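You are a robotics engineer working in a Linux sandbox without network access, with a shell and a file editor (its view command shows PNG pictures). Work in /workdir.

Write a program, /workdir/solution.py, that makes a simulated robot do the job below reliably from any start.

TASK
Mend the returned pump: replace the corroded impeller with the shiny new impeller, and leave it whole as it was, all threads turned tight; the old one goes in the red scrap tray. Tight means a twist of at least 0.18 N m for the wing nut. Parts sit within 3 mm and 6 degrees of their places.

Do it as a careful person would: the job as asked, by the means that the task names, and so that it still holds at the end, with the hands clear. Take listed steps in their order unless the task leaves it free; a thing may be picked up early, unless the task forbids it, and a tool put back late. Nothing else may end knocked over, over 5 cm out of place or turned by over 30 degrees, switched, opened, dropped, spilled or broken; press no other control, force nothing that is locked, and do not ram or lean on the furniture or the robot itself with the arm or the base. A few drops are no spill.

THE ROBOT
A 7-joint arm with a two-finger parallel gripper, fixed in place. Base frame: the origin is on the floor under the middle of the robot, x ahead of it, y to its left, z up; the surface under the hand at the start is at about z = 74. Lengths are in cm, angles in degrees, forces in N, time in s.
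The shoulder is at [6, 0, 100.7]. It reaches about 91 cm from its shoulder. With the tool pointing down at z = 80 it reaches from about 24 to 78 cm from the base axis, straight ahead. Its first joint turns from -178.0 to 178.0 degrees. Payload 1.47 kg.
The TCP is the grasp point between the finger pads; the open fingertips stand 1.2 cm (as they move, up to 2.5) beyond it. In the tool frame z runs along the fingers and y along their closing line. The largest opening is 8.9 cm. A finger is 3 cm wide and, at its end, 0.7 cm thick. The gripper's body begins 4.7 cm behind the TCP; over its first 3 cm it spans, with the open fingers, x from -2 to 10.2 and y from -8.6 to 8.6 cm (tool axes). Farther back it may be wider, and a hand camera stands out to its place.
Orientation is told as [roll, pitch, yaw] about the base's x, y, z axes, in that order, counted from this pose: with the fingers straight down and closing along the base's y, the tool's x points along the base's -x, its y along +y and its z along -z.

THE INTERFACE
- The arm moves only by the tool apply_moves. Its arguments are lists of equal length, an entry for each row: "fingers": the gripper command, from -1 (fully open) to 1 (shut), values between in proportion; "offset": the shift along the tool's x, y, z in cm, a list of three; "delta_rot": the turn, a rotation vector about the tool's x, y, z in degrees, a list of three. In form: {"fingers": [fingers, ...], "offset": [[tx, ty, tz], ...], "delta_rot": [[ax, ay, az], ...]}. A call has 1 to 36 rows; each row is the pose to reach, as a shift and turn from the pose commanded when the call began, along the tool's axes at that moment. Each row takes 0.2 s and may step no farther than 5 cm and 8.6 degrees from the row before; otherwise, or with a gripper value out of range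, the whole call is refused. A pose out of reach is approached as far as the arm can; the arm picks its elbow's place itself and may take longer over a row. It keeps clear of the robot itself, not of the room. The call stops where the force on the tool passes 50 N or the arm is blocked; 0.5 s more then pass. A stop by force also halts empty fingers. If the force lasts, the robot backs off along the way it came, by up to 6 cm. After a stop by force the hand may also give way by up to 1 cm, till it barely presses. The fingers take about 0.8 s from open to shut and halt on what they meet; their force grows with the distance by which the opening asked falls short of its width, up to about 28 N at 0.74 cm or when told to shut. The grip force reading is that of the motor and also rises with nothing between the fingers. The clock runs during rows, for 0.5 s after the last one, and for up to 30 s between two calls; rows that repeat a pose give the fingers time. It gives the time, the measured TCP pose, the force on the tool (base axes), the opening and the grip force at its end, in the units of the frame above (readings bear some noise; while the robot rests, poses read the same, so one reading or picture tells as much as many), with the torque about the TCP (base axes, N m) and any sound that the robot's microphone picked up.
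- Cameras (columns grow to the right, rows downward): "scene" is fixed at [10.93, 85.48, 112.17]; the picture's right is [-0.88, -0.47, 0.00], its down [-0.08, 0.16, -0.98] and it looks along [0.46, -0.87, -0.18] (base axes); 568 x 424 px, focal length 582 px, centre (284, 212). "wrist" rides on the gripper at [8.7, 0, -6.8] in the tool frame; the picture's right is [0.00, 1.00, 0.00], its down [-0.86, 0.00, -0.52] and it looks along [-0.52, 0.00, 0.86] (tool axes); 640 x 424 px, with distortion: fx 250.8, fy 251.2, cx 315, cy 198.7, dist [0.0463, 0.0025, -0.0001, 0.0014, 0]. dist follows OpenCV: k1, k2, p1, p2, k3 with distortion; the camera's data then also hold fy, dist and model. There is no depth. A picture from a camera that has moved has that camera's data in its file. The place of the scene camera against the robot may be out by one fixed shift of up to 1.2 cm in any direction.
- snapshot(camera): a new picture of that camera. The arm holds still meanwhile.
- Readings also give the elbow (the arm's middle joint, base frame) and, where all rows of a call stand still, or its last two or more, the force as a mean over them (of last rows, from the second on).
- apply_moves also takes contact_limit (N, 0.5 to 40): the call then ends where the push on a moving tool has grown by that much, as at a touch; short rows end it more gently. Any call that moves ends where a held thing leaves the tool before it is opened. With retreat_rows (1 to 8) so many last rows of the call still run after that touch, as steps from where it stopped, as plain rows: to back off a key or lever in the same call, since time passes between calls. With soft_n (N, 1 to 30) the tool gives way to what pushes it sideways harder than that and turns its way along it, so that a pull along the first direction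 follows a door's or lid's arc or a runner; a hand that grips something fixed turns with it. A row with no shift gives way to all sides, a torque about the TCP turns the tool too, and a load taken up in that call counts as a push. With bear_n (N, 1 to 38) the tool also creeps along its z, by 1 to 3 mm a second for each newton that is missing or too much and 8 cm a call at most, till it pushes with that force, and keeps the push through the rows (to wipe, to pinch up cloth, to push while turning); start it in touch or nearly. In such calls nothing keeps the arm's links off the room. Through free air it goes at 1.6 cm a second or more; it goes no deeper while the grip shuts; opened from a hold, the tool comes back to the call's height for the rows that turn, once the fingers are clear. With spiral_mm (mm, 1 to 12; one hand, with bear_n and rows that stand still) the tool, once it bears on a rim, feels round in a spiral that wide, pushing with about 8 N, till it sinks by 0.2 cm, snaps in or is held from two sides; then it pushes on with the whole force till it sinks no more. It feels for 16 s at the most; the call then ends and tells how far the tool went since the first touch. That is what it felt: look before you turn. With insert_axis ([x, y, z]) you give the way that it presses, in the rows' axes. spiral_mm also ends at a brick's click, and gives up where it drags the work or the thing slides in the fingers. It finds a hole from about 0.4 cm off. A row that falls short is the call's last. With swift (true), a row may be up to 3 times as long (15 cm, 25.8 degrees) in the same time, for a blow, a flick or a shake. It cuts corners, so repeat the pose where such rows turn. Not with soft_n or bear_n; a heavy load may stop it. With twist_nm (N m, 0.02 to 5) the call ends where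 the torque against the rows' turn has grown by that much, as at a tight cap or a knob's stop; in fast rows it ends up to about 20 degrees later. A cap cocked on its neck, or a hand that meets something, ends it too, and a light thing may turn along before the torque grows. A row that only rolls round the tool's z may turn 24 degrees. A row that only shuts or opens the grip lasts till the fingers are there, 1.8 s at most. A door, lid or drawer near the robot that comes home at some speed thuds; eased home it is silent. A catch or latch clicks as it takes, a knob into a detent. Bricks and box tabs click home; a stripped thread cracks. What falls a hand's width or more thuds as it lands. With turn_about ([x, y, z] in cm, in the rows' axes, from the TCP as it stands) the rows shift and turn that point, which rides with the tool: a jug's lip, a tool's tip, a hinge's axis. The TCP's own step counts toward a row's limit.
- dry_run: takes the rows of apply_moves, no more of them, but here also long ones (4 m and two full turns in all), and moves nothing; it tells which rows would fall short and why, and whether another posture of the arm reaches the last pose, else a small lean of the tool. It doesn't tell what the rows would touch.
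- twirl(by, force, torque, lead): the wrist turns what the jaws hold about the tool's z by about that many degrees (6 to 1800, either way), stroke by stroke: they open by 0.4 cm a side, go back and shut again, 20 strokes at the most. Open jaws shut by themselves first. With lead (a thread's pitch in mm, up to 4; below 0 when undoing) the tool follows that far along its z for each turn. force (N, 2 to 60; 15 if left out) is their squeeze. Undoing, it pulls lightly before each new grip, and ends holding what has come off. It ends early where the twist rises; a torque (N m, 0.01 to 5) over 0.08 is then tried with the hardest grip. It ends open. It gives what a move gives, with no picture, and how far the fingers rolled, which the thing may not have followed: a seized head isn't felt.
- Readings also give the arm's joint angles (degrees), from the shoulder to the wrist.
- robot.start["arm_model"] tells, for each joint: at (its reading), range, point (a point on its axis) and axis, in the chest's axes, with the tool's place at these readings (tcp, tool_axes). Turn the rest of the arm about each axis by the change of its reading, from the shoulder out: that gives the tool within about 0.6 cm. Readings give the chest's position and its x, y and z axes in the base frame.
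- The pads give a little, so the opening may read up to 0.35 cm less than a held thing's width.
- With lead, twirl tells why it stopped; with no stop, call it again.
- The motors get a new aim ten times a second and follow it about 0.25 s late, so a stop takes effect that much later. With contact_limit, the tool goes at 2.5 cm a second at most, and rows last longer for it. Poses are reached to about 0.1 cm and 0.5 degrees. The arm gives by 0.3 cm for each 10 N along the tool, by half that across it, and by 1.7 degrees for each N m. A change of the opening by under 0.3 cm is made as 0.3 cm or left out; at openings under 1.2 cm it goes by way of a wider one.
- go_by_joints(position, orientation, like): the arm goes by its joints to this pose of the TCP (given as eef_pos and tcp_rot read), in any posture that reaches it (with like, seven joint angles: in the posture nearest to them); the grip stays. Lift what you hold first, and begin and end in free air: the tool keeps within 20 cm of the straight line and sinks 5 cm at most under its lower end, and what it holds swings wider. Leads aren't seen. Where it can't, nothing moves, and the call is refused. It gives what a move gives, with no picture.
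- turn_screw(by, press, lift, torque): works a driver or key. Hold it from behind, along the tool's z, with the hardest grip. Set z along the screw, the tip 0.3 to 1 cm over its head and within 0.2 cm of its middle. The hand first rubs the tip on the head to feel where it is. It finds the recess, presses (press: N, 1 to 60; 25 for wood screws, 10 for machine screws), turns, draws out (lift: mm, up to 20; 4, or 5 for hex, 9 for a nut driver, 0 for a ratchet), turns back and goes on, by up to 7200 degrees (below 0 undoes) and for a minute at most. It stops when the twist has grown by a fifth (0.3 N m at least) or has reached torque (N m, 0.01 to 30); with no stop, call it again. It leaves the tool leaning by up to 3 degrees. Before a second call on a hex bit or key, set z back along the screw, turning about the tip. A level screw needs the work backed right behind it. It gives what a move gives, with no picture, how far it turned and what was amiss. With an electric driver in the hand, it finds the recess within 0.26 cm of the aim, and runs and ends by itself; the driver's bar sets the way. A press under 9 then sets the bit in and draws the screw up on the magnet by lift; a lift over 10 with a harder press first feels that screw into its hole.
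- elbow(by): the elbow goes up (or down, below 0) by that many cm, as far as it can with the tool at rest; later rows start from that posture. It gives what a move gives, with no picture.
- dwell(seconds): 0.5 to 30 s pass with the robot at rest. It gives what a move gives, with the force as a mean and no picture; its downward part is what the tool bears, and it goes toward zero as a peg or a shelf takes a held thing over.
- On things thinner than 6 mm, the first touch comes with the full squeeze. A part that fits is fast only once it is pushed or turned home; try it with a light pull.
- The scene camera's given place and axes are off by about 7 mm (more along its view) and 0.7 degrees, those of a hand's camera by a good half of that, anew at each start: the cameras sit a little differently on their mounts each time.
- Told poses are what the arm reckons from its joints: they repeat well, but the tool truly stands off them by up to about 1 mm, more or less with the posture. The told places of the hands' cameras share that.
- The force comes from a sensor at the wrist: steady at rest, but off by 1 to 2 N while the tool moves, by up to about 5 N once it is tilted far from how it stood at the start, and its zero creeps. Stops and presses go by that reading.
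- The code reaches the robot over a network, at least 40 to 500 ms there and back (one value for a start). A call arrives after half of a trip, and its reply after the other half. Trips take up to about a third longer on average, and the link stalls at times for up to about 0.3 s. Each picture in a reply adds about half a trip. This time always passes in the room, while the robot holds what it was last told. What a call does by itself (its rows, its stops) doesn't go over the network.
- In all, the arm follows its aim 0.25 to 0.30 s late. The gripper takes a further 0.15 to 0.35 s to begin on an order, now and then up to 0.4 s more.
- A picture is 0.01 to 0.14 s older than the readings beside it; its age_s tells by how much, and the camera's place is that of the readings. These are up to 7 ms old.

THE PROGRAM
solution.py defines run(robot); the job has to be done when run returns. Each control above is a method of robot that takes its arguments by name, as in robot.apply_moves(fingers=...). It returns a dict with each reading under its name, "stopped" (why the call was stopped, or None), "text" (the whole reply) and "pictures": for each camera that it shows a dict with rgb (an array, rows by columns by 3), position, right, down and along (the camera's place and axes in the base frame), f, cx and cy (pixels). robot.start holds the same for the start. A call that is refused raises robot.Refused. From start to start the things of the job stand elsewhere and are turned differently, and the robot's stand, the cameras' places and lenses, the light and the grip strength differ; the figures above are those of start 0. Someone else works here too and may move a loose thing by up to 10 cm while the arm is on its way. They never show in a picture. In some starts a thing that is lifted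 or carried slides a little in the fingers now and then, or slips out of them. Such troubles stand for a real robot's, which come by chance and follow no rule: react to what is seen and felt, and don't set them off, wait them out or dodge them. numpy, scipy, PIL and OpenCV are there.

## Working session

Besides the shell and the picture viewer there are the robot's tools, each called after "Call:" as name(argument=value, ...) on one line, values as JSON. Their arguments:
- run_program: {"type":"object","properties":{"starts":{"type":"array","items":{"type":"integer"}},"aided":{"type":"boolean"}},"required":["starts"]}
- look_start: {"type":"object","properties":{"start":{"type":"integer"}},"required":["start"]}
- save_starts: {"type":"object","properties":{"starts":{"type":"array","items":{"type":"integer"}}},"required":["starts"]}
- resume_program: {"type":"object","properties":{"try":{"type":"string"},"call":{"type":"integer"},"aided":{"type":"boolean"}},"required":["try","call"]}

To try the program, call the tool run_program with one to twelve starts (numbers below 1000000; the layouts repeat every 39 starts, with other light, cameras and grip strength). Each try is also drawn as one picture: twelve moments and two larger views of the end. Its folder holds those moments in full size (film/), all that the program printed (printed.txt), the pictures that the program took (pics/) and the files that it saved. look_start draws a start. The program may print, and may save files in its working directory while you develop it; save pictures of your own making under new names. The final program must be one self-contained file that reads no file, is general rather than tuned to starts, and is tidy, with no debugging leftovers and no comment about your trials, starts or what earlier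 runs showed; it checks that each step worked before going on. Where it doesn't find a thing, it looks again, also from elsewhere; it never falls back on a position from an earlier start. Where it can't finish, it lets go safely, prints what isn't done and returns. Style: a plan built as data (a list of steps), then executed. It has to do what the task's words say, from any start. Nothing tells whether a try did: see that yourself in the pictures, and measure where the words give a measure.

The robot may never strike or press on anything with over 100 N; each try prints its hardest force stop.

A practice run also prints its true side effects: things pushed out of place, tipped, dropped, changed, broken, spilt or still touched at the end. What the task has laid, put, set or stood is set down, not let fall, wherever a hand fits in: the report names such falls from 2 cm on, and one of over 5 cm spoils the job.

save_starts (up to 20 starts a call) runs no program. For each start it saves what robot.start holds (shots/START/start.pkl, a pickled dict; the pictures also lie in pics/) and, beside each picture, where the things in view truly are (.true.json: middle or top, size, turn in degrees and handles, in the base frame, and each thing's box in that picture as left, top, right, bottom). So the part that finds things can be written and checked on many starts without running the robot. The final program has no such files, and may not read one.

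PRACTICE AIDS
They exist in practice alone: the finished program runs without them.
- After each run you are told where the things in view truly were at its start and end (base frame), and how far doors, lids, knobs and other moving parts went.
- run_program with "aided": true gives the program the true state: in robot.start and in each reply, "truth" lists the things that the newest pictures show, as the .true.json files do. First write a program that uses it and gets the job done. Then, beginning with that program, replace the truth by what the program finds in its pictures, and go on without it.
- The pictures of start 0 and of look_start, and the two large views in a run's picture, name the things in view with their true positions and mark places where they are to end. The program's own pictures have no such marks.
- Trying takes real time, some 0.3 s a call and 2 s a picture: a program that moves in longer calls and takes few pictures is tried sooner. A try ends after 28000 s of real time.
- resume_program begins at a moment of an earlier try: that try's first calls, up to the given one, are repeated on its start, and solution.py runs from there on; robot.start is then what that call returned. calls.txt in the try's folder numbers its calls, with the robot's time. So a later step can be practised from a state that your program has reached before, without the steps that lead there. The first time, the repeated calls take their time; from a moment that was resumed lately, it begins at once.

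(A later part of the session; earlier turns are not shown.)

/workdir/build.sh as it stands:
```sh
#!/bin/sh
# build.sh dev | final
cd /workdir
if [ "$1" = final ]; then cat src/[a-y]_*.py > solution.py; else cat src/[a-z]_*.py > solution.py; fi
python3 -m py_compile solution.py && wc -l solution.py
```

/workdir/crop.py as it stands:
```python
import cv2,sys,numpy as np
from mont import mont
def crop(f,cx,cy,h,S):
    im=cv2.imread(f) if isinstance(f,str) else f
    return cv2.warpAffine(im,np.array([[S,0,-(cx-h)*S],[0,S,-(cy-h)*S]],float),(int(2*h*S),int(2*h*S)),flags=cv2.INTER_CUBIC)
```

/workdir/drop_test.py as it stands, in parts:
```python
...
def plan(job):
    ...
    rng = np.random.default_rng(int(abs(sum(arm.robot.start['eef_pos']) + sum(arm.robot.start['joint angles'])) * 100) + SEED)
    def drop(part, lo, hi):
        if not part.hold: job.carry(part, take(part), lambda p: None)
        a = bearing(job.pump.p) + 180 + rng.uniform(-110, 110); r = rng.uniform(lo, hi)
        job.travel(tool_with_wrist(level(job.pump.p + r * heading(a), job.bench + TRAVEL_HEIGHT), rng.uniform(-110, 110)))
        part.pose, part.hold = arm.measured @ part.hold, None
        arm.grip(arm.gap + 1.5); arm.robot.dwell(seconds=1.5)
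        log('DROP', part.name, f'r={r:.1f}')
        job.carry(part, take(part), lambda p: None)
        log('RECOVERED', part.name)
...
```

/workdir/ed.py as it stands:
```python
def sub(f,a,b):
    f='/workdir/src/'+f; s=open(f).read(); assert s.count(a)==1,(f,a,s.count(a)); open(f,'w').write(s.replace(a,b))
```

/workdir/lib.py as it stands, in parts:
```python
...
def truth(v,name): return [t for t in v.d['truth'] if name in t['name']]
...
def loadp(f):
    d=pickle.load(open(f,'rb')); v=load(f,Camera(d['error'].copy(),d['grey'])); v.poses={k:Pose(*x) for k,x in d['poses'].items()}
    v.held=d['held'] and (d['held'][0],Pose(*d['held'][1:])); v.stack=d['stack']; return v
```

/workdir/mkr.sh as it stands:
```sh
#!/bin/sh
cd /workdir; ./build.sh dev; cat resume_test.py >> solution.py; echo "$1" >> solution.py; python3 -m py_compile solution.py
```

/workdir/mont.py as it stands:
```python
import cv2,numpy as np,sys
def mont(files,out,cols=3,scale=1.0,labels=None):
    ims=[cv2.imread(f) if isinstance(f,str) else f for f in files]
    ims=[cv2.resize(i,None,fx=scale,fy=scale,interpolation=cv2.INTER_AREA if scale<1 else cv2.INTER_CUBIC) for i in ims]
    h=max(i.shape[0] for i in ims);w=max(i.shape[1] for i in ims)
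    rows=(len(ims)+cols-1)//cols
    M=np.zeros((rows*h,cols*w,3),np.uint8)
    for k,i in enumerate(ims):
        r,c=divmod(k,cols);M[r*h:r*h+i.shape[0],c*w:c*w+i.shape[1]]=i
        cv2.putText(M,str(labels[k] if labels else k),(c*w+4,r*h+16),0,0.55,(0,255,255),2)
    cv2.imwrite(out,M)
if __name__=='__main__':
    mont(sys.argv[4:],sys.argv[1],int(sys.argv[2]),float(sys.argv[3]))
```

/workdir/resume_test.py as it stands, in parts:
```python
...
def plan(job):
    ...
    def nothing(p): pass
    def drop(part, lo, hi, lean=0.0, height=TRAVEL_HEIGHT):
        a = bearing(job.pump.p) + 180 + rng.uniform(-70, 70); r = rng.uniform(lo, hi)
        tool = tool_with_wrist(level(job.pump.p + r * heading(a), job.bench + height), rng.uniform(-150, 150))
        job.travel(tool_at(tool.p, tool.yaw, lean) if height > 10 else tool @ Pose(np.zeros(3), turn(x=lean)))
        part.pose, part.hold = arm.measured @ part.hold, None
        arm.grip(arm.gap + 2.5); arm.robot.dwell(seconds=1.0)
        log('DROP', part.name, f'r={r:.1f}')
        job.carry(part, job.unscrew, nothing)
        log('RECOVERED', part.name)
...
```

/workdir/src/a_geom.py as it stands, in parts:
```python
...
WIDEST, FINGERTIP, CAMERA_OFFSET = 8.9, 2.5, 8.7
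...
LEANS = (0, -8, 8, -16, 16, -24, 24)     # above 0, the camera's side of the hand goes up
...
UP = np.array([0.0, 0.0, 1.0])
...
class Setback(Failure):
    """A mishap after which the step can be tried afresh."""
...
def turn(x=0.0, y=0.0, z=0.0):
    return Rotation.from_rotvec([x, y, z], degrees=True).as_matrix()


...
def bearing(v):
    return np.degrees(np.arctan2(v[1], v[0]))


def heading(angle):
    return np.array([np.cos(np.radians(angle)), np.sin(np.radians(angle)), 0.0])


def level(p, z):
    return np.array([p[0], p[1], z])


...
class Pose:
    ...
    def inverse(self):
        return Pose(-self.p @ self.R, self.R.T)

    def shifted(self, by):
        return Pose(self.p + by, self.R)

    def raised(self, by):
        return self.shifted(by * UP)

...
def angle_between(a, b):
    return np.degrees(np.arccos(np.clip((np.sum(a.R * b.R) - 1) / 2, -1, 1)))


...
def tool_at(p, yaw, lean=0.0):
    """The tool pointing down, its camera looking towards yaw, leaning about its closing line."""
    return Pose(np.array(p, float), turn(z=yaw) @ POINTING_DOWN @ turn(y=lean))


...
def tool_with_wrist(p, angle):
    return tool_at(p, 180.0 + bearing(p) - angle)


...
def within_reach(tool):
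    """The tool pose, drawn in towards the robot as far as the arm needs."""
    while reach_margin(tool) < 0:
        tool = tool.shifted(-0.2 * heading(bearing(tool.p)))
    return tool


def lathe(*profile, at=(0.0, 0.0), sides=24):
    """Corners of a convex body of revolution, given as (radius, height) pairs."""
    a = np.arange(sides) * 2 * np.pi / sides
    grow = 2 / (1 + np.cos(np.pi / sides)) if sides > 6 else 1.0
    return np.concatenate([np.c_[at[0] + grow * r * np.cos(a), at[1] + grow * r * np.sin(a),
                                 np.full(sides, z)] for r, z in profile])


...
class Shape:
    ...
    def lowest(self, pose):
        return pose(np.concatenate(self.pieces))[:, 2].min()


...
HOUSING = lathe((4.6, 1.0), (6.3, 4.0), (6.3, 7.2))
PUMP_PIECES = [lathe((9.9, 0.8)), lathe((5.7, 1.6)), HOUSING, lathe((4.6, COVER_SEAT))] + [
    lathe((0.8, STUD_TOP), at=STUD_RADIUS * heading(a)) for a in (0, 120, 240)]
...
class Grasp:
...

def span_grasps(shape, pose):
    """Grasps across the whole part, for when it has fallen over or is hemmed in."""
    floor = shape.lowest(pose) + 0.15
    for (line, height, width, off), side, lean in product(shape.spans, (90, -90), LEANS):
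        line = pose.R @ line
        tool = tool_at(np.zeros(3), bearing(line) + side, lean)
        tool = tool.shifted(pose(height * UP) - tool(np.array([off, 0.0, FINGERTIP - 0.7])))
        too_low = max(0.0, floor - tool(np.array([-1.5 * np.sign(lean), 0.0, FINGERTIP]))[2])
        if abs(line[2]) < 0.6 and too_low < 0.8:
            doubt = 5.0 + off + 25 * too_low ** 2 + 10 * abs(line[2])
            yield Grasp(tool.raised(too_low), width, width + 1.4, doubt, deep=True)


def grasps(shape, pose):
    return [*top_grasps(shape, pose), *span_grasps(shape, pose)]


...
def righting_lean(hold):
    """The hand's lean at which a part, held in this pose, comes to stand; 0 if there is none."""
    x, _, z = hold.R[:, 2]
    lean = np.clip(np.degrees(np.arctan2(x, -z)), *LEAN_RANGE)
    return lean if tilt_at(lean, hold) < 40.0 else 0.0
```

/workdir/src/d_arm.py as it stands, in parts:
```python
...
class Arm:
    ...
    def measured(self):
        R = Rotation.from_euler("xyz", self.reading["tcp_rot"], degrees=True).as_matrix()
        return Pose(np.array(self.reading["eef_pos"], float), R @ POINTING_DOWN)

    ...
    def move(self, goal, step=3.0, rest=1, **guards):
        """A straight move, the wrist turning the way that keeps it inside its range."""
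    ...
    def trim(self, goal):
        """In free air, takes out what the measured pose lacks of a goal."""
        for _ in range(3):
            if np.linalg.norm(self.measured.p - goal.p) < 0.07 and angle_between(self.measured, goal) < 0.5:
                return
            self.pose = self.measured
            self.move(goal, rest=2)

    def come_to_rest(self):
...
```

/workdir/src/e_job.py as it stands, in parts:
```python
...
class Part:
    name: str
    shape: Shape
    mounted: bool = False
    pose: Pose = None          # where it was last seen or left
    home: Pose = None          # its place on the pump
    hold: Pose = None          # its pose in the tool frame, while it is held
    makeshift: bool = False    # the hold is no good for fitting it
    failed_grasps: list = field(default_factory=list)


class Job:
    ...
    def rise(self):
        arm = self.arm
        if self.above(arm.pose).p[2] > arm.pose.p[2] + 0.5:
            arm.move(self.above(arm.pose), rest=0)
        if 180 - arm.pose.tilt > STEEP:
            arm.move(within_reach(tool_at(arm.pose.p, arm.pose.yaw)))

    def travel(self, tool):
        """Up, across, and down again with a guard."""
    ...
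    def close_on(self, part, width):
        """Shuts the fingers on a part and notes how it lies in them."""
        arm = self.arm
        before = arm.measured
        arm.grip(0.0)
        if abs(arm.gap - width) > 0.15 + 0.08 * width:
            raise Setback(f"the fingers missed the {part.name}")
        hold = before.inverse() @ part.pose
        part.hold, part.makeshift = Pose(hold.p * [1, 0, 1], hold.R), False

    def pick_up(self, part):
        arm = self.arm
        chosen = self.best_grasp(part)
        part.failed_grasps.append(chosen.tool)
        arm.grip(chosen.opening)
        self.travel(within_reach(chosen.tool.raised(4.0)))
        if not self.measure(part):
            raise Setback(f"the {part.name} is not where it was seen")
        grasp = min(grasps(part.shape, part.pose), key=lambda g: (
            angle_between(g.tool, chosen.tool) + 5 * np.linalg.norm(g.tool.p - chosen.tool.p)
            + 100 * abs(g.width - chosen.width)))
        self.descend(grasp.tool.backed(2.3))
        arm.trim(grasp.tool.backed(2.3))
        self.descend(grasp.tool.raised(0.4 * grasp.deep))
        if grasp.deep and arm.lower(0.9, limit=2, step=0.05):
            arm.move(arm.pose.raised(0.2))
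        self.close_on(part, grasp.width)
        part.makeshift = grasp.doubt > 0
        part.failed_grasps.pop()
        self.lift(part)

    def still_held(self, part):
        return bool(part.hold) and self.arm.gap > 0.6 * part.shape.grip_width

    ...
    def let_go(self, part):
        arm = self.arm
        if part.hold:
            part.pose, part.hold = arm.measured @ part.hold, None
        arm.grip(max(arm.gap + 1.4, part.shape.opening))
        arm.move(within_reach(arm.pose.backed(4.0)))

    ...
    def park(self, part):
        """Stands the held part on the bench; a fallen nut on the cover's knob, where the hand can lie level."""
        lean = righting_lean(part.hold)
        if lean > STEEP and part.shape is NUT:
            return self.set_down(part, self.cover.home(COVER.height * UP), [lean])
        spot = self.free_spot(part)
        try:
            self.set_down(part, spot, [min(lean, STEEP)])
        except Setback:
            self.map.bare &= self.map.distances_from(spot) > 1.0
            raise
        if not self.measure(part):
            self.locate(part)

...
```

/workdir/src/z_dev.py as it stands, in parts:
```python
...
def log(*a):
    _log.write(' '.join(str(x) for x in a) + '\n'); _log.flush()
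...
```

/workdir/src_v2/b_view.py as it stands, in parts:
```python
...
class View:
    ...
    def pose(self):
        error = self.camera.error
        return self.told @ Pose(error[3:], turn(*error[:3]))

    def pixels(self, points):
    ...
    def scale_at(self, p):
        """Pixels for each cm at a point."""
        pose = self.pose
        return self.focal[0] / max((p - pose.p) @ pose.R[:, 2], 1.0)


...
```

```bash
cd /workdir; cat > lg.sh <<'E'
#!/bin/sh
# lg.sh run from to
awk "/#$2 /,/#$3 /" runs/$1/log.txt | grep -v -E "rated|^> |^>* (best_grasp|resting_tool|free_spot|measure|examine)" | sed -E "s/\('(shiny|impell|red sc|scrap|corrod)[^)]*\)//g; s/\('wing n', \[[^]]*, 83.1\][^)]*\)//g; s/ t [0-9.]+ / /; s/'contact_limit'/cl/; s/: the force on the tool changed by as much//; s/  +/ /g" | cut -c1-${4:-190}
E
chmod +x lg.sh; ./lg.sh 018_start28 1 99
```

```text
 #1 apply 2 [55.69, -11.3, 89.4] [0.1, 0.0, -98.8] F [-0.1, -0.5, 1.0] T -0.01 E 128 gap 2.2 0.1 J [-3, 12, -9, 114, 2, 53, -95] 
 #2 SNAP p000 ('wing n', [51.7, -7.5, 74.7], 64.0, 90) 
 #3 apply 24 [56.52, -6.36, 89.43] [0.0, -0.1, 81.2] F [-0.2, -0.6, 1.0] T -0.01 E 128 gap 2.2 0.1 J [15, 13, -23, 114, 6, 53, 86] 
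 #4 SNAP p001 ('wing n', [51.7, -7.5, 74.7], 64.0, 90) 
<<<< fit_part [0.79,P(52.55,-7.96,74.59 y-10.2 t85.0)]
<<< examine True P(52.55,-7.96,74.59 y169.8 t85.0)
>> pick_up wing nut 3
<<< best_grasp G(P(51.46,-7.46,76.99 y153.7 t24.0) w3.2 d8.5 lean24) P(52.55,-7.96,74.59 y169.8 t85.0)
 #5 apply 1 [56.53, -6.35, 89.43] [0.0, -0.1, 81.3] F [-0.2, -0.6, 1.1] T 0.0 E 128 gap 4.6 0.0 J [15, 13, -23, 114, 6, 53, 86] 
 #6 apply 14 [51.45, -7.47, 89.87] [0.0, 24.0, 153.6] F [-0.2, -0.5, 1.1] T 0.03 E 130 gap 4.6 0.0 J [15, -8, -24, 145, -29, 21, 42] 
 #7 apply 19 {cl: 5} [51.4, -7.48, 80.93] [0.0, 24.0, 153.5] F [-0.2, -0.6, 1.0] T 0.03 E 129 gap 4.6 0.0 J [14, 8, -27, 146, -40, 3, 54] 
 #8 SNAP p002 ('wing n', [51.7, -7.5, 74.7], 64.0, 90) 
<<< measure True P(52.56,-7.96,74.59 y170.6 t85.0)
 #9 apply 6 {cl: 5} [50.58, -7.11, 79.06] [0.1, 24.0, 154.5] F [-0.2, -0.5, 1.0] T 0.02 E 128 gap 4.6 0.1 J [18, 11, -32, 147, -47, -1, 60] 
 #10 apply 5 {cl: 5} [51.43, -7.48, 77.31] [0.1, 24.0, 154.5] F [-0.4, -0.7, 1.0] T 0.04 E 127 gap 4.6 0.0 J [18, 16, -33, 145, -46, -4, 61] 
 #11 apply 19 {cl: 2} [51.38, -7.5, 76.75] [0.0, 24.0, 154.5] F [-0.3, -0.6, 0.9] T 0.03 E 127 gap 4.6 0.0 J [19, 18, -34, 145, -46, -6, 61] STOP row 15 
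 #12 apply 2 [51.39, -7.49, 76.93] [0.0, 24.0, 154.5] F [-0.4, -0.9, 0.9] T 0.05 E 127 gap 4.6 0.0 J [19, 17, -33, 145, -46, -5, 61] 
>>> close_on wing nut 3 3.20
 #13 apply 1 [51.42, -7.49, 76.94] [0.0, 24.0, 154.5] F [-0.2, -0.6, 1.0] T 0.04 E 127 gap 3.12 28.0 J [19, 17, -33, 145, -46, -5, 61] 
>>> lift wing nut 3
 #14 apply 5 [50.86, -7.29, 78.33] [0.0, 24.0, 154.5] F [-0.2, -0.6, 0.9] T 0.01 E 128 gap 3.12 28.2 J [19, 13, -33, 146, -46, -2, 60] 
>> park wing nut 3
<<< free_spot [55.52 -8.12 73.99] P(52.56,-7.96,74.59 y170.6 t85.0)
>>> set_down wing nut 3 [55.52 -8.12 73.99] [-24.00]
<<<< resting_tool P(54.82,-9.38,76.93 y60.0 t24.0) P(52.56,-7.96,74.59 y170.6 t85.0)
 #15 apply 4 [50.81, -7.19, 89.88] [0.0, 24.0, 154.5] F [-0.5, -0.6, 0.6] T 0.04 E 130 gap 3.12 27.1 J [13, -9, -23, 146, -29, 21, 41] 
 #16 apply 19 [54.75, -9.51, 89.89] [0.0, -24.1, 60.2] F [-0.4, -0.8, 0.8] T 0.0 E 129 gap 3.12 28.1 J [5, 8, -25, 122, 35, 51, 76] 
 #17 elbow 0 {'by': 15} [54.76, -9.49, 89.89] [0.0, -24.1, 60.3] F [-0.4, -0.9, 0.8] T -0.01 E 128 gap 3.12 28.0 J [5, 8, -25, 122, 35, 51, 76] ['out of reach, approached as far as the arm c
 #18 apply 24 {cl: 5} [54.77, -9.42, 78.38] [0.0, -24.1, 60.3] F [-0.5, -1.1, 0.9] T 0.0 E 125 gap 3.12 28.4 J [1, 22, -20, 124, 51, 41, 61] 
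 #19 apply 24 {cl: 2.5} [54.78, -9.47, 76.89] [0.0, -24.1, 60.3] F [-0.4, -0.8, 1.0] T -0.01 E 125 gap 3.12 27.8 J [1, 24, -19, 123, 53, 40, 59] STOP row 15 
>>>> let_go wing nut 3
 #20 apply 1 [54.77, -9.34, 76.88] [0.0, -24.1, 60.3] F [-0.5, -0.8, 0.9] T -0.01 E 125 gap 4.48 0.0 J [1, 24, -19, 123, 53, 40, 59] 
 #21 apply 3 [53.94, -10.76, 80.55] [0.0, -24.1, 60.3] F [-0.5, -0.9, 0.8] T -0.01 E 126 gap 4.48 0.1 J [1, 19, -22, 124, 47, 43, 63] 
 #22 SNAP p003 ('wing n', [55.1, -8.9, 74.9], -49.0, 0) 
<<< measure True P(55.08,-9.02,73.99 y130.6 t0.0)
>> locate wing nut 3
 #23 apply 4 [53.89, -10.75, 89.91] [0.0, -24.0, 60.2] F [-0.5, -0.7, 1.1] T -0.01 E 129 gap 4.48 0.0 J [3, 7, -25, 122, 35, 52, 75] 
 #24 apply 7 [55.48, -6.54, 89.48] [0.1, 0.0, 80.6] F [-0.2, -0.7, 0.8] T -0.01 E 128 gap 4.48 0.0 J [14, 11, -22, 116, 5, 53, 88] 
 #25 SNAP p004 ('wing n', [55.1, -8.9, 74.9], -49.0, 0) 
 #26 apply 24 [54.62, -11.47, 89.49] [0.3, -0.1, -99.2] F [-0.4, -0.5, 0.8] T 0.0 E 128 gap 4.48 0.0 J [-5, 10, -8, 117, 1, 52, -95] 
 #27 SNAP p005 ('wing n', [55.1, -8.9, 74.9], -49.0, 0) 
<<<< fit_part [0.87,P(55.04,-8.96,73.99 y130.9 t0.0)]
<<< examine True P(55.04,-8.96,73.99 y130.9 t0.0)
>> pick_up wing nut 3
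<<< best_grasp G(P(55.04,-8.96,77.49 y130.9 t0.0) w0.3 d0.0 lean0) P(55.04,-8.96,73.99 y130.9 t0.0)
 #28 apply 1 [54.62, -11.48, 89.5] [0.3, -0.1, -99.3] F [-0.4, -0.5, 0.8] T -0.01 E 128 gap 2.16 0.0 J [-5, 10, -8, 117, 1, 52, -95] 
 #29 apply 18 [54.98, -8.97, 89.5] [-0.1, 0.2, 130.8] F [-0.2, -0.6, 1.1] T 0.0 E 128 gap 2.16 0.1 J [5, 10, -16, 117, 3, 52, 36] 
 #30 apply 17 {cl: 5} [55.01, -8.99, 81.5] [-0.1, 0.2, 130.9] F [-0.1, -0.8, 0.9] T -0.01 E 126 gap 2.16 0.1 J [7, 18, -18, 121, 8, 40, 32] 
 #31 SNAP p006 ('wing n', [55.1, -8.9, 74.9], -49.0, 0) 
<<< measure True P(55.09,-8.95,73.99 y130.7 t0.0)
 #32 apply 5 {cl: 5} [54.99, -9.03, 79.75] [-0.1, 0.2, 130.8] F [-0.4, -0.9, 1.0] T -0.01 E 126 gap 2.16 0.1 J [7, 20, -17, 121, 9, 38, 31] 
 #33 apply 3 [55.18, -8.87, 79.79] [0.3, -0.1, 130.8] F [-0.2, -0.5, 0.7] T -0.01 E 126 gap 2.16 0.0 J [7, 21, -17, 121, 9, 39, 32] 
 #34 apply 3 [55.05, -9.0, 79.82] [-0.4, -0.1, 130.8] F [-0.4, -0.8, 0.9] T -0.01 E 126 gap 2.16 0.1 J [6, 20, -17, 121, 10, 38, 31] 
 #35 apply 3 [55.08, -8.88, 79.8] [0.3, -0.1, 130.3] F [-0.2, -0.7, 0.5] T -0.02 E 126 gap 2.16 0.0 J [7, 21, -17, 121, 9, 39, 32] 
 #36 apply 6 {cl: 5} [55.05, -8.93, 77.51] [0.3, -0.1, 130.3] F [-0.4, -0.8, 0.9] T -0.01 E 125 gap 2.16 0.1 J [6, 23, -16, 121, 11, 36, 31] 
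>>> close_on wing nut 3 0.33
 #37 apply 1 [55.04, -8.93, 77.51] [0.3, -0.1, 130.3] F [-0.4, -0.9, 0.9] T -0.01 E 125 gap 0.32 25.9 J [6, 23, -16, 121, 11, 36, 31] 
>>> lift wing nut 3
 #38 apply 4 [55.13, -8.95, 78.98] [0.3, -0.1, 130.3] F [-0.4, -0.7, 0.7] T -0.01 E 126 gap 0.32 25.6 J [6, 22, -17, 121, 10, 38, 32] 
RECOVERED wing nut 3
```

```bash
cd /workdir; ./mkr.sh 'SEED=0
def test(job):
    arm=job.arm; rng=np.random.default_rng(1)
    def rep(t): log("ERR",t,arm.measured.p-arm.pose.p,turn_vector(arm.measured.R@arm.pose.R.T))
    for k in range(4):
        base=tool_with_wrist(np.array([rng.uniform(55,72),rng.uniform(-10,15),92.0]),-70)
        arm.move(base); rep("far")
        arm.move(base.raised(-2),step=0.5,contact_limit=5); rep("down")
        arm.follow([arm.pose]*2); rep("still")
        for d in ([0.1,0,0],[0,0.1,0],[-0.1,0,0]):
            arm.move(arm.pose.shifted(np.array(d)),rest=2); rep(d)
        arm.move(arm.pose.raised(-0.8),step=0.06,rest=0,contact_limit=2); rep("creep")
        arm.move(arm.pose.raised(-0.4),step=0.06,rest=0,contact_limit=2); rep("creep")
def STEPS(job, drop, first): return [("r", restore, (job, "017_start28", 44)), ("f", test, (job,))]'
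```

```text
1520 solution.py
```

Call:
resume_program(try="017_start28", call=608)

```text
start 28: the program ran to its end; ended at 1216 s after 32 calls; force stops 0; side effects: none; picture: runs/019_start28/film.png
truly, at the start (base frame, cm): shiny new impeller middle [47.9, -4.3, 75.1], turned 85.0 degrees; impeller cover middle [66.2, 5.0, 82.8], turned -90.0 degrees; wing nut middle [69.7, 0.4, 83.1], turned -90.0 degrees; wing nut middle [69.7, 9.6, 83.1], turned -90.0 degrees; wing nut middle [61.7, 5.0, 83.1], turned -90.0 degrees
truly, at the end (base frame, cm): impeller cover middle [66.2, 5.0, 82.8], turned -90.0 degrees; wing nut middle [51.7, -7.5, 74.7], turned 64.0 degrees; wing nut middle [69.7, 9.6, 83.1], turned 111.0 degrees; wing nut middle [61.7, 5.0, 83.1], turned 107.0 degrees; corroded impeller middle [68.6, -18.5, 75.5], turned 176.0 degrees; leaflet middle [91.6, -5.2, 87.3], turned -98.0 degrees; red scrap tray middle [68.0, -19.0, 76.0], turned -87.0 degrees
The pump is mended.
```

```bash
cd /workdir; grep ERR runs/019_start28/log.txt
```

```text
ERR far [-0.04  0.02  0.01] [-0.2   0.03  0.11]
ERR down [-0.08  0.04 -0.05] [-0.2   0.03  0.11]
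ERR still [-0.08  0.03 -0.02] [-0.2   0.03  0.11]
ERR [0.1, 0, 0] [-0.04  0.01 -0.03] [-0.2   0.03  0.11]
ERR [0, 0.1, 0] [-0.06  0.03  0.02] [-0.2   0.03  0.11]
ERR [-0.1, 0, 0] [-0.09  0.02  0.01] [-0.2   0.03  0.11]
ERR creep [-0.1   0.01 -0.06] [-0.2   0.03  0.11]
ERR creep [-0.07  0.04 -0.06] [-0.2   0.03  0.11]
ERR far [-0.04 -0.03 -0.09] [-0.11 -0.09 -0.13]
ERR down [-0.05  0.   -0.03] [-0.2   0.02 -0.23]
ERR still [-0.04  0.   -0.01] [-0.2   0.02 -0.23]
ERR [0.1, 0, 0] [-0.07 -0.02 -0.03] [-0.2   0.02 -0.23]
ERR [0, 0.1, 0] [-0.05 -0.01 -0.03] [-0.2   0.02 -0.23]
ERR [-0.1, 0, 0] [-0.09 -0.02 -0.05] [-0.2   0.02 -0.23]
ERR creep [-0.1  -0.02 -0.08] [-0.2   0.02 -0.23]
ERR creep [-0.06 -0.03  0.03] [-0.2   0.02 -0.23]
ERR far [-0.08 -0.   -0.06] [ 0.25 -0.19  0.05]
ERR down [-0.06 -0.02 -0.02] [ 0.16 -0.16  0.15]
ERR still [-0.06 -0.02  0.  ] [ 0.16 -0.16  0.15]
ERR [0.1, 0, 0] [-0.05 -0.01  0.  ] [ 0.16 -0.16  0.15]
ERR [0, 0.1, 0] [-0.07 -0.02 -0.01] [ 0.16 -0.16  0.15]
ERR [-0.1, 0, 0] [-0.06 -0.03  0.03] [ 0.16 -0.16  0.15]
ERR creep [-0.08 -0.02  0.01] [ 0.16 -0.16  0.15]
ERR creep [ 0.03  0.02 -0.07] [ 0.16 -0.16  0.15]
ERR far [-0.02 -0.01  0.  ] [ 0.19 -0.07  0.01]
ERR down [-0.06 -0.02  0.  ] [ 0.19 -0.07  0.01]
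ERR still [-0.05 -0.02  0.02] [ 0.15 -0.16 -0.09]
ERR [0.1, 0, 0] [-0.04 -0.02  0.02] [ 0.19 -0.07  0.01]
ERR [0, 0.1, 0] [-0.04 -0.04  0.  ] [ 0.15 -0.16  0.01]
ERR [-0.1, 0, 0] [-0.04 -0.03  0.02] [ 0.19 -0.07 -0.09]
ERR creep [-0.04 -0.03 -0.05] [ 0.19 -0.07 -0.09]
ERR creep [-0.05  0.01 -0.07] [ 0.19 -0.07  0.01]
```

```bash
cd /workdir; python3 - <<'E'
from ed import sub
sub('d_arm.py','''        for _ in range(3):
            if np.linalg.norm(self.measured.p - goal.p) < 0.07 and angle_between(self.measured, goal) < 0.5:
                return
            self.pose = self.measured
            self.move(goal, rest=2)
''','''        if angle_between(self.measured, goal) > 0.8:
            self.pose = self.measured
            self.move(goal)
        if np.linalg.norm(self.measured.p - goal.p) > 0.07:
            self.pose = Pose(self.measured.p, self.pose.R)
            self.move(goal)
''')
s=open('resume_test.py').read()
a=s.index("    def drop("); b=s.index("        part.pose, part.hold")
s=s[:a]+'''    def drop(part, lo, hi):
        a = bearing(job.pump.p) + 180 + rng.uniform(-70, 70); r = rng.uniform(lo, hi)
        tool = tool_with_wrist(level(job.pump.p + r * heading(a), job.bench + rng.uniform(6, 9)), rng.choice([-1,1]) * rng.uniform(0, 70))
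        try: job.travel(tool_at(tool.p, tool.yaw, rng.uniform(20, 44)) @ Pose(np.zeros(3), turn(x=rng.choice([-25, 25]))))
        except Setback: pass
'''+s[b:]
open('resume_test.py','w').write(s)
E
./mkr.sh 'SEED=0
def STEPS(job, drop, first): return [("r", restore, (job, "017_start28", 44)), ("f", first, (job.nuts[2],))]+[("d",drop,(job.nuts[2],14,18))]*8'
```

```text
1521 solution.py
```

Call:
resume_program(try="017_start28", call=608, aided=true)

```text
start 28: the program ran to its end; ended at 2226 s after 478 calls; force stops 0; side effects: none; picture: runs/020_start28/film.png
truly, at the start (base frame, cm): shiny new impeller middle [47.9, -4.3, 75.1], turned 85.0 degrees; impeller cover middle [66.2, 5.0, 82.8], turned -90.0 degrees; wing nut middle [69.7, 0.4, 83.1], turned -90.0 degrees; wing nut middle [69.7, 9.6, 83.1], turned -90.0 degrees; wing nut middle [61.7, 5.0, 83.1], turned -90.0 degrees
truly, at the end (base frame, cm): impeller cover middle [66.2, 5.0, 82.8], turned -90.0 degrees; wing nut middle [57.8, 5.6, 74.6], turned -164.0 degrees; wing nut middle [69.7, 9.6, 83.1], turned 111.0 degrees; wing nut middle [61.7, 5.0, 83.1], turned 108.0 degrees; corroded impeller middle [68.6, -18.5, 75.5], turned 176.0 degrees; scrap top [68.0, -19.0, 74.4], turned -87.0 degrees; red scrap tray middle [68.0, -19.0, 76.0], turned -87.0 degrees; leaflet middle [91.6, -5.2, 87.3], turned -98.0 degrees
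Stopped at 'd': the hand met something on its way down.
Not done: d; d; d; d.
```

```bash
cd /workdir; python3 dd.py 020 30
```

```text
020_start28
   D0 wing nut 3 r=0 -> r=19.7 z=0.7 tilt=90 p000 fit0.82/z0.6/t85 G(t24,w3.2) park fit0.87/z-0.0/t0 G(t0,w0.3) OK
   D1 wing nut 3 r=15.1 -> r=10.3 z=0.7 tilt=90 p007 fit0.82/z0.5/t82 G(t8,w3.2) !miss#57 fit0.87/z0.5/t83 G(t16,w3.2) !miss#74 fit0.85/z0.6/t88 G(t8,w3.2) !miss#90 fit0.84/z0.9/t95 G(t8,w1.9) park fit0.83/z0.8/t92 G(t0,w3.2) park fit0.86/z10.1/t0 G(t0,w0.3) OK
   D2 wing nut 3 r=16.9 -> r=10.5 z=0.6 tilt=116 p026 fit0.85/z1.1/t116 fit0.87/z1.0/t117 G(t8,w3.2) park fit0.83/z10.1/t0 G(t0,w0.3) OK
   D3 wing nut 3 r=14.1 -> r=19.7 z=0.6 tilt=117 p034 fit0.90/z1.1/t120 fit0.87/z1.0/t118 G(t0,w3.2) park fit0.84/z10.1/t0 G(t0,w0.3) OK
   D4 wing nut 3 r=15.7 -> r=13.5 z=0.9 tilt=0 p042 fit0.83/z-0.0/t0 G(t0,w0.3) OK
   D5 wing nut 3 r=15.5 -> r=11.6 z=0.6 tilt=117 p045 fit0.88/z1.0/t119 G(t0,w1.9) !miss#284 fit0.89/z1.0/t116 G(t24,w1.9) !miss#302 fit0.88/z1.1/t118 G(t24,w1.9) !miss#319 fit0.89/z1.1/t118 G(t16,w1.9) !miss#336 fit0.91/z1.0/t119 G(t16,w1.9) !miss#354 fit0.89/z1.0/t118 G(t16,w1.9) !miss#372 fit0.89/z0.9/t115 G(t24,w1.9) !miss#389 fit0.89/z1.0/t119 G(t24,w3.2) !blocked#401 fit0.88/z1.0/t116 G(t0,w1.9) !miss#418 fit0.88/z1.0/t118 G(t0,w1.9) ... !blocked#476
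```

```bash
cd /workdir; ./lg.sh 020_start28 53 58 170; ./lg.sh 020_start28 280 285 170; ./lg.sh 020_start28 398 402 170; ./lg.sh 020_start28 217 225 200;  python3 - <<'E'
from lib import *
ims=[];labs=[]
for k in (7,8,9,45,46,47,60,61):
    v=loadp(f'runs/020_start28/p{k:03d}.pkl'); c=np.array([t for t in truth(v,'wing') if t['centre'][2]<80][0]['centre']); uv=v.pixels(c); h=6*v.scale_at(c)
    ims.append(crop(v.bgr,*uv,h,150/h)); labs.append(str(k))
mont(ims,'v/a.png',4,labels=labs)
E
```

```text
 #53 apply 5 {cl: 5} [57.14, -0.67, 79.01] [-0.1, 8.0, 174.0] F [-0.2, -0.7, 0.6] T 0.01 E 126 gap 4.6 0.1 J [11, 20, -12, 126, 7, 26, 0] 
 #54 apply 5 {cl: 5} [57.46, -0.7, 77.14] [-0.1, 8.0, 174.1] F [-0.4, -0.6, 0.8] T 0.01 E 125 gap 4.6 0.1 J [11, 23, -11, 126, 8, 23, 0] 
 #55 apply 19 {cl: 2} [57.46, -0.69, 76.53] [0.0, 8.0, 174.1] F [-0.4, -0.7, 1.5] T 0.01 E 125 gap 4.6 0.2 J [10, 23, -10, 126, 8, 22, 0] STOP row 15 
 #56 apply 2 [57.43, -0.72, 76.73] [-0.1, 8.0, 174.1] F [-0.3, -0.7, 0.6] T 0.01 E 125 gap 4.6 0.0 J [10, 23, -10, 126, 8, 23, 0] 
>>> close_on wing nut 3 3.20
 #57 apply 1 [57.72, -0.62, 77.27] [-0.3, 8.5, 174.1] F [-0.3, 0.2, 8.2] T 0.01 E 125 gap 1.56 27.6 J [10, 23, -10, 125, 9, 23, -1] 
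!!! close_on Setback('the fingers missed the wing nut 3')
!! pick_up Setback('the fingers missed the wing nut 3')
>> recover wing nut 3
>>> let_go wing nut 3
 #58 apply 1 [57.72, -0.63, 77.28] [-0.3, 8.5, 174.0] F [-0.4, -0.8, 0.7] T 0.01 E 125 gap 2.92 0.1 J [10, 23, -10, 125, 9, 23, -1] 
 #280 apply 5 {cl: 5} [55.86, 1.94, 78.88] [-0.1, -0.1, 22.3] F [-0.3, -0.6, 0.7] T -0.01 E 125 gap 3.2 0.2 J [-14, 21, 16, 121, -10, 37, 167] 
 #281 apply 5 {cl: 5} [55.83, 1.98, 76.98] [-0.1, -0.1, 22.3] F [-0.2, -0.8, 0.7] T -0.01 E 125 gap 3.2 0.0 J [-15, 24, 17, 121, -12, 35, 169] 
 #282 apply 19 {cl: 2} [55.81, 1.94, 76.5] [0.0, 0.0, 22.3] F [-0.2, -0.7, 1.0] T 0.0 E 125 gap 3.2 0.0 J [-15, 25, 17, 121, -13, 34, 169] STOP row 13 
 #283 apply 2 [55.8, 1.97, 76.69] [-0.1, -0.1, 22.3] F [-0.2, -0.8, 0.4] T -0.01 E 125 gap 3.2 0.1 J [-15, 24, 17, 121, -12, 34, 169] 
>>> close_on wing nut 3 1.85
 #284 apply 1 [56.01, 1.89, 77.12] [-0.3, -0.3, 22.3] F [-0.2, -1.8, 6.9] T -0.01 E 125 gap 1.04 27.3 J [-15, 24, 17, 121, -12, 35, 169] 
!!! close_on Setback('the fingers missed the wing nut 3')
!! pick_up Setback('the fingers missed the wing nut 3')
>> recover wing nut 3
>>> let_go wing nut 3
 #285 apply 1 [55.99, 1.9, 77.15] [-0.3, -0.3, 22.3] F [0.0, -0.8, 0.6] T -0.01 E 125 gap 2.44 0.1 J [-15, 24, 17, 121, -12, 35, 169] 
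 #398 apply 1 [59.93, 2.32, 89.48] [0.1, -0.1, -39.0] F [0.0, -1.0, 1.2] T 0.0 E 126 gap 4.64 0.0 J [-33, 21, 39, 106, -16, 57, -127] 
 #399 apply 9 [57.79, 5.36, 89.87] [0.3, -24.2, -74.6] F [0.1, -1.0, 0.8] T 0.01 E 127 gap 4.64 0.1 J [-14, 16, 31, 112, -38, 59, -67] 
 #400 elbow 0 {'by': 15} [57.79, 5.35, 89.87] [0.3, -24.2, -74.6] F [0.1, -0.9, 0.8] T 0.01 E 127 gap 4.64 0.0 J [-14, 16, 31, 112, -38, 59, -67] ['out of reach, approach
 #401 apply 19 {cl: 5} [57.72, 5.38, 85.48] [0.4, -24.2, -74.6] F [-0.8, -0.6, 2.3] T 0.02 E 126 gap 4.64 0.1 J [-13, 20, 30, 114, -43, 55, -62] STOP row 11 
!! pick_up Setback('the hand met something on its way down')
>> recover wing nut 3
>>> let_go wing nut 3
 #402 apply 1 [57.7, 5.31, 85.44] [-0.2, -24.2, -74.6] F [-1.9, -2.3, 0.2] T -0.01 E 126 gap 6.0 0.0 J [-13, 20, 29, 114, -42, 56, -62] 
 #217 apply 5 {cl: 5} [52.88, -8.96, 77.03] [0.1, 0.2, -43.4] F [0.0, -1.2, 0.7] T -0.01 E 126 gap 4.6 0.0 J [-14, 20, 3, 126, -2, 32, -146] 
 #218 apply 19 {cl: 2} [52.89, -8.94, 76.36] [0.1, 0.2, -43.4] F [-0.3, -1.1, 0.9] T -0.01 E 126 gap 4.6 0.6 J [-14, 21, 3, 126, -2, 31, -145] STOP row 17 
 #219 apply 2 [52.89, -8.99, 76.57] [0.1, 0.1, -43.4] F [0.2, -1.0, 0.6] T 0.0 E 126 gap 4.6 0.1 J [-14, 21, 3, 126, -2, 32, -145] 
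>>> close_on wing nut 3 3.20
 #220 apply 1 [52.88, -8.99, 76.56] [0.1, 0.2, -43.4] F [0.0, -0.9, 0.7] T 0.0 E 126 gap 3.2 28.2 J [-14, 21, 3, 126, -2, 32, -145] 
>>> lift wing nut 3
 #221 apply 4 [52.94, -8.98, 77.98] [0.1, 0.2, -43.4] F [-0.1, -0.8, 0.3] T -0.01 E 126 gap 3.2 28.0 J [-15, 19, 4, 126, -2, 34, -146] 
>> park wing nut 3
>>> set_down wing nut 3 [67.02 4.88 84.09] [90.00]
<<<< resting_tool P(66.01,3.14,86.60 y-120.0 t90.0) P(54.51,-10.49,74.98 y-133.3 t117.7)
 #222 apply 4 [52.88, -9.01, 89.49] [0.1, 0.2, -43.4] F [-0.2, -1.1, 0.4] T -0.01 E 129 gap 3.2 27.9 J [-15, 6, 4, 121, 0, 51, -147] 
 #223 apply 11 [66.02, 3.15, 89.5] [0.1, 0.0, -119.7] F [0.1, -0.8, 0.5] T -0.01 E 123 gap 3.2 27.4 J [2, 28, 1, 89, 0, 61, -56] 
 #224 apply 13 [66.01, 3.1, 94.01] [127.4, 90.0, 7.3] F [-0.2, -1.3, 0.6] T 0.06 E 122 gap 3.2 27.9 J [-42, 34, 26, 111, 89, 72, -144] 
 #225 elbow 0 {'by': 15} [66.01, 3.14, 93.98] [147.7, 90.0, 27.6] F [-0.3, -1.2, 0.3] T 0.06 E 122 gap 3.2 27.7 J [-29, 32, 11, 111, 94, 79, -144] ['out of reach, approached as far as the arm can: row
```

View /workdir/v/a.png

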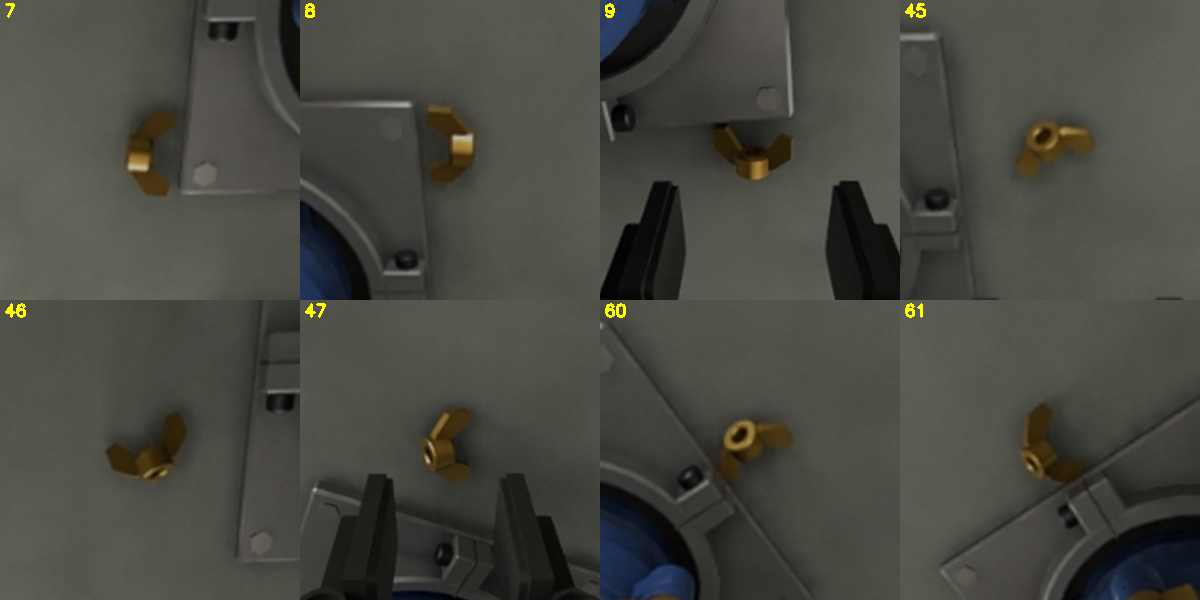

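```bash
cd /workdir; python3 - <<'E'
from ed import sub
s=open('src/a_geom.py').read()
a=s.index("def span_grasps"); b=s.index("def grasps(")
s=s[:a]+'''def span_grasps(shape, pose):
    """Grasps across the whole part, for when it has fallen over or is hemmed in."""
    floor = shape.lowest(pose)
    for (line, height, width, off), side, lean in product(shape.spans, (90, -90), LEANS):
        line, middle = pose.R @ line, pose(height * UP)
        tool = tool_at(np.zeros(3), bearing(line) + side, lean)
        tool = tool.shifted(middle - tool(np.array([off, 0.0, FINGERTIP - 0.7])))
        tool = tool.raised(max(0.0, floor - tool(np.array([-1.5 * np.sign(lean), 0.0, FINGERTIP]))[2]))
        pads_end = floor + (1.1 + off * np.sign(lean)) * np.sin(np.radians(abs(lean)))
        too_high = max(0.0, pads_end + 0.2 - middle[2] + abs(line[2]) * width / 2)
        if abs(line[2]) < 0.6 and too_high < 0.5:
            yield Grasp(tool, width, width + 1.4, 6.0 + off + 25 * too_high + 15 * abs(line[2]), deep=True)


'''+s[b:]
open('src/a_geom.py','w').write(s)
sub('a_geom.py',"lathe((9.9, 0.8))","lathe((9.0, 0.8))")
sub('e_job.py','''        if abs(arm.gap - width) > 0.15 + 0.08 * width:
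            raise Setback(f"the fingers missed the {part.name}")
        hold = before.inverse() @ part.pose
        part.hold, part.makeshift = Pose(hold.p * [1, 0, 1], hold.R), False
''','''        hold = before.inverse() @ part.pose
        part.hold, part.makeshift = Pose(hold.p * [1, 0, 1], hold.R), False
        part.askew = abs(arm.gap - width) > 0.15 + 0.08 * width
        if part.askew:
            raise Setback(f"the fingers missed the {part.name}")
''')
sub('e_job.py',"""    makeshift: bool = False    # the hold is no good for fitting it
""","""    makeshift: bool = False    # the hold is no good for fitting it
    askew: bool = False        # it is not held as was meant
""")
sub('e_job.py',"        lean = righting_lean(part.hold)\n","        lean = 0.0 if part.askew else righting_lean(part.hold)\n")
sub('e_job.py',"arm.move(arm.pose.raised(0.2))","arm.move(arm.pose.raised(0.1))")
E
grep -n "def recover" -A10 src/e_job.py;  grep -n "def let_go" -A8 src/e_job.py
./mkr.sh 'SEED=0
def STEPS(job, drop, first): return [("r", restore, (job, "017_start28", 44)), ("f", first, (job.nuts[2],))]+[("d",drop,(job.nuts[2],13,17))]*10'
```

```text
365:    def recover(self, part):
366-        """Gets the hand clear after a mishap. A part that is still held is to be taken anew."""
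367-        if self.still_held(part) and not part.mounted:
368-            part.makeshift = True
369-            self.arm.move(within_reach(self.arm.pose.raised(2.5)), step=0.3)
370-        else:
371-            self.let_go(part)
372-        self.rise()
373-
374-    def carry(self, part, take_off, put):
375-        """Takes a part from the pump or the bench and puts it somewhere, afresh after any mishap."""
295:    def let_go(self, part):
296-        arm = self.arm
297-        if part.hold:
298-            part.pose, part.hold = arm.measured @ part.hold, None
299-        arm.grip(max(arm.gap + 1.4, part.shape.opening))
300-        arm.move(within_reach(arm.pose.backed(4.0)))
301-
302-    def free_spot(self, part):
303-        """A bare place near the pump where the hand has room."""
1524 solution.py
```

```bash
cd /workdir; python3 - <<'E'
from ed import sub
sub('e_job.py','''        if self.still_held(part) and not part.mounted:
            part.makeshift = True
            self.arm.move(within_reach(self.arm.pose.raised(2.5)), step=0.3)
        else:
            self.let_go(part)
        self.rise()
''','''        arm = self.arm
        part.makeshift = True
        if (part.mounted or not self.still_held(part)
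                or arm.move(within_reach(arm.pose.raised(2.5)), step=0.3, contact_limit=15)):
            self.let_go(part)
        self.rise()
''')
sub('e_job.py',"        part.failed_grasps.pop()\n","        part.failed_grasps.clear()\n")
E
./mkr.sh 'SEED=0
def STEPS(job, drop, first): return [("r", restore, (job, "017_start28", 44)), ("f", first, (job.nuts[2],))]+[("d",drop,(job.nuts[2],13,17))]*12'
```

```text
1524 solution.py
```

Call:
resume_program(try="017_start28", call=608, aided=true)

```text
start 28: the program ran to its end; ended at 2331 s after 589 calls; force stops 0; side effects: rw nut is still touched; picture: runs/021_start28/film.png
truly, at the start (base frame, cm): shiny new impeller middle [47.9, -4.3, 75.1], turned 85.0 degrees; impeller cover middle [66.2, 5.0, 82.8], turned -90.0 degrees; wing nut middle [69.7, 0.4, 83.1], turned -90.0 degrees; wing nut middle [69.7, 9.6, 83.1], turned -90.0 degrees; wing nut middle [61.7, 5.0, 83.1], turned -90.0 degrees
truly, at the end (base frame, cm): impeller cover middle [66.2, 5.0, 82.8], turned -90.0 degrees; wing nut middle [54.9, 13.1, 76.4], turned 151.0 degrees; wing nut middle [69.7, 9.6, 83.1], turned 111.0 degrees; wing nut middle [61.7, 5.0, 83.1], turned 107.0 degrees; corroded impeller middle [68.6, -18.5, 75.5], turned 176.0 degrees; red scrap tray middle [68.0, -19.0, 76.0], turned -87.0 degrees; leaflet middle [91.6, -5.2, 87.3], turned -98.0 degrees
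The pump is mended.
```

```bash
cd /workdir; python3 dd.py 021 30
```

```text
021_start28
   D0 wing nut 3 r=0 -> r=19.7 z=0.7 tilt=90 p000 fit0.82/z0.6/t85 G(t24,w3.2) park fit0.90/z-0.0/t0 G(t0,w0.3) OK
   D1 wing nut 3 r=14.1 -> r=9.4 z=0.6 tilt=117 p007 fit0.88/z1.0/t119 G(t8,w3.2) !miss#59 fit0.84/z0.7/t86 G(t24,w3.2) park fit0.84/z10.1/t0 G(t0,w0.3) OK
   D2 wing nut 3 r=15.9 -> r=14.3 z=0.9 tilt=0 p016 fit0.89/z-0.0/t0 G(t0,w0.3) OK
   D3 wing nut 3 r=13.1 -> r=14.2 z=0.9 tilt=0 p019 fit0.89/z-0.0/t0 G(t0,w0.3) OK
   D4 wing nut 3 r=14.7 -> r=12.1 z=0.9 tilt=0 p022 fit0.89/z-0.0/t0 fit0.91/z-0.0/t0 G(t16,w0.3) park fit0.88/z-0.0/t0 G(t0,w0.3) OK
   D5 wing nut 3 r=14.5 -> r=12.6 z=0.9 tilt=0 p031 fit0.90/z-0.0/t0 G(t0,w0.3) OK
   D6 wing nut 3 r=14.6 -> r=10.0 z=0.7 tilt=90 p034 fit0.85/z0.9/t93 fit0.86/z0.8/t95 G(t8,w3.2) park fit0.85/z10.2/t0 G(t0,w0.3) OK
   D7 wing nut 3 r=16.6 -> r=16.5 z=0.6 tilt=117 p042 fit0.87/z1.1/t120 G(t24,w3.2) park fit0.51/z1.9/t92 exF fit0.89/z1.0/t120 G(t8,w3.2) !miss#322 fit0.90/z1.0/t120 G(t0,w1.9) !miss#341 park fit0.88/z1.0/t118 G(t0,w3.2) park fit0.87/z10.1/t0 G(t0,w0.3) OK
   D8 wing nut 3 r=14.4 -> r=14.1 z=0.6 tilt=117 p061 fit0.89/z1.0/t119 G(t24,w3.2) park fit0.87/z10.0/t0 G(t0,w0.3) OK
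   D9 wing nut 3 r=16.3 -> r=19.6 z=0.9 tilt=0 p067 fit0.89/z-0.0/t0 G(t0,w0.3) OK
   D10 wing nut 3 r=13.6 -> r=25.5 z=0.6 tilt=117 p070 fit0.88/z1.0/t115 fit0.86/z1.0/t119 G(t0,w3.2) park fit0.85/z10.1/t0 G(t0,w0.3) OK
   D11 wing nut 3 r=13.8 -> r=11.1 z=0.9 tilt=0 p078 fit0.90/z-0.0/t0 G(t0,w0.3) park fit0.91/z-0.0/t0 G(t0,w0.3) OK
   D12 wing nut 3 r=16.8 -> r=14.7 z=0.9 tilt=0 p085 fit0.87/z-0.0/t0 G(t0,w0.3) OK
```

```bash
cd /workdir; awk '/DROP/{n++} n==8' runs/021_start28/log.txt | grep -E "best_grasp G|resting_tool P|set_down|SNAP|close_on|gap [0-3]\.[0-9]+ 2[0-9]" | sed -E "s/\('(shiny|impell|red sc|scrap|corrod)[^)]*\)//g; s/\('wing n', \[[^]]*, 83.1\][^)]*\)//g; s/ t [0-9.]+ / /; s/  +/ /g; s/ J .*//" | grep -v "apply [2-9]\|apply [12][0-9]" | cut -c1-140 | head -34
```

```text
 #272 SNAP p042 ('wing n', [50.7, 2.6, 74.6], -112.0, 117) 
 #275 SNAP p043 ('wing n', [50.7, 2.6, 74.6], -112.0, 117) 
<<< best_grasp G(P(50.56,2.56,76.87 y-22.3 t24.0) w3.2 d7.2 lean-24) P(51.50,2.16,75.07 y-110.7 t119.5)
 #280 SNAP p044 ('wing n', [50.7, 2.6, 74.6], -112.0, 117) 
>>> close_on wing nut 3 3.20
 #285 apply 1 [50.53, 2.63, 76.87] [0.0, -23.9, -21.3] F [-0.3, -1.0, 1.8] T 0.05 E 127 gap 3.2 27.9
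>>> set_down wing nut 3 [67.02 4.88 84.09] [90.00]
<<<< resting_tool P(65.50,3.36,85.59 y-135.0 t90.0) P(51.50,2.19,75.07 y-109.7 t119.5)
 #289 elbow 0 {'by': 15} [65.47, 3.41, 89.52] [0.0, 0.2, -135.0] F [-0.1, -0.9, 0.5] T -0.01 E 123 gap 3.2 27.2
 #291 elbow 0 {'by': 15} [65.46, 3.44, 94.0] [27.7, 89.8, -107.4] F [-0.7, -1.4, 0.2] T 0.08 E 124 gap 3.2 27.8
 #300 SNAP p045 ('wing n', [64.3, -5.3, 74.6], 110.0, 117) 
 #303 SNAP p046 ('wing n', [64.3, -5.3, 74.6], 110.0, 117) 
 #306 SNAP p047 ('wing n', [64.3, -5.3, 74.6], 110.0, 117) 
 #309 SNAP p048 ('wing n', [64.3, -5.3, 74.6], 110.0, 117) 
 #312 SNAP p049 ('wing n', [64.3, -5.3, 74.6], 110.0, 117) 
<<< best_grasp G(P(63.45,-5.68,76.57 y-159.5 t8.0) w3.2 d10.0 lean8) P(63.51,-5.68,75.01 y107.9 t120.4)
 #317 SNAP p050 ('wing n', [64.3, -5.3, 74.6], 110.0, 117) 
>>> close_on wing nut 3 3.20
 #322 apply 1 [63.43, -5.71, 77.76] [0.1, 8.3, -161.1] F [-3.8, -1.1, 12.1] T 0.01 E 121 gap 0.0 22.4
!!! close_on Setback('the fingers missed the wing nut 3')
 #328 SNAP p051 ('wing n', [65.0, -5.6, 74.6], 93.0, 117) 
 #331 SNAP p052 ('wing n', [65.0, -5.6, 74.6], 93.0, 117) 
<<< best_grasp G(P(64.93,-5.67,76.42 y93.5 t0.0) w1.9 d14.0 lean0) P(64.12,-5.72,75.02 y91.0 t119.7)
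 #336 SNAP p053 ('wing n', [65.0, -5.6, 74.6], 93.0, 117) 
>>> close_on wing nut 3 1.85
 #341 apply 1 [65.08, -5.67, 76.85] [-0.5, -0.1, 93.8] F [0.3, -0.6, 5.0] T 0.0 E 117 gap 1.52 28.4
!!! close_on Setback('the fingers missed the wing nut 3')
>>> set_down wing nut 3 [55.52 -8.12 73.99] [0.00]
<<<< resting_tool P(54.75,-8.29,76.67 y105.0 t0.0) P(64.13,-5.75,75.02 y91.2 t119.7)
 #345 elbow 0 {'by': 15} [54.71, -8.23, 89.44] [-0.2, 0.0, 105.0] F [0.0, -0.8, 0.6] T 0.0 E 128 gap 1.52 28.0
 #350 SNAP p054 ('wing n', [54.8, -8.2, 74.6], 105.0, 117) 
 #354 SNAP p055 ('wing n', [54.8, -8.2, 74.6], 105.0, 117) 
 #357 SNAP p056 ('wing n', [54.8, -8.2, 74.6], 105.0, 117) 
<<< best_grasp G(P(56.08,-7.94,76.47 y-165.7 t0.0) w3.2 d5.2 lean0) P(53.93,-8.50,75.03 y102.9 t118.3)
```

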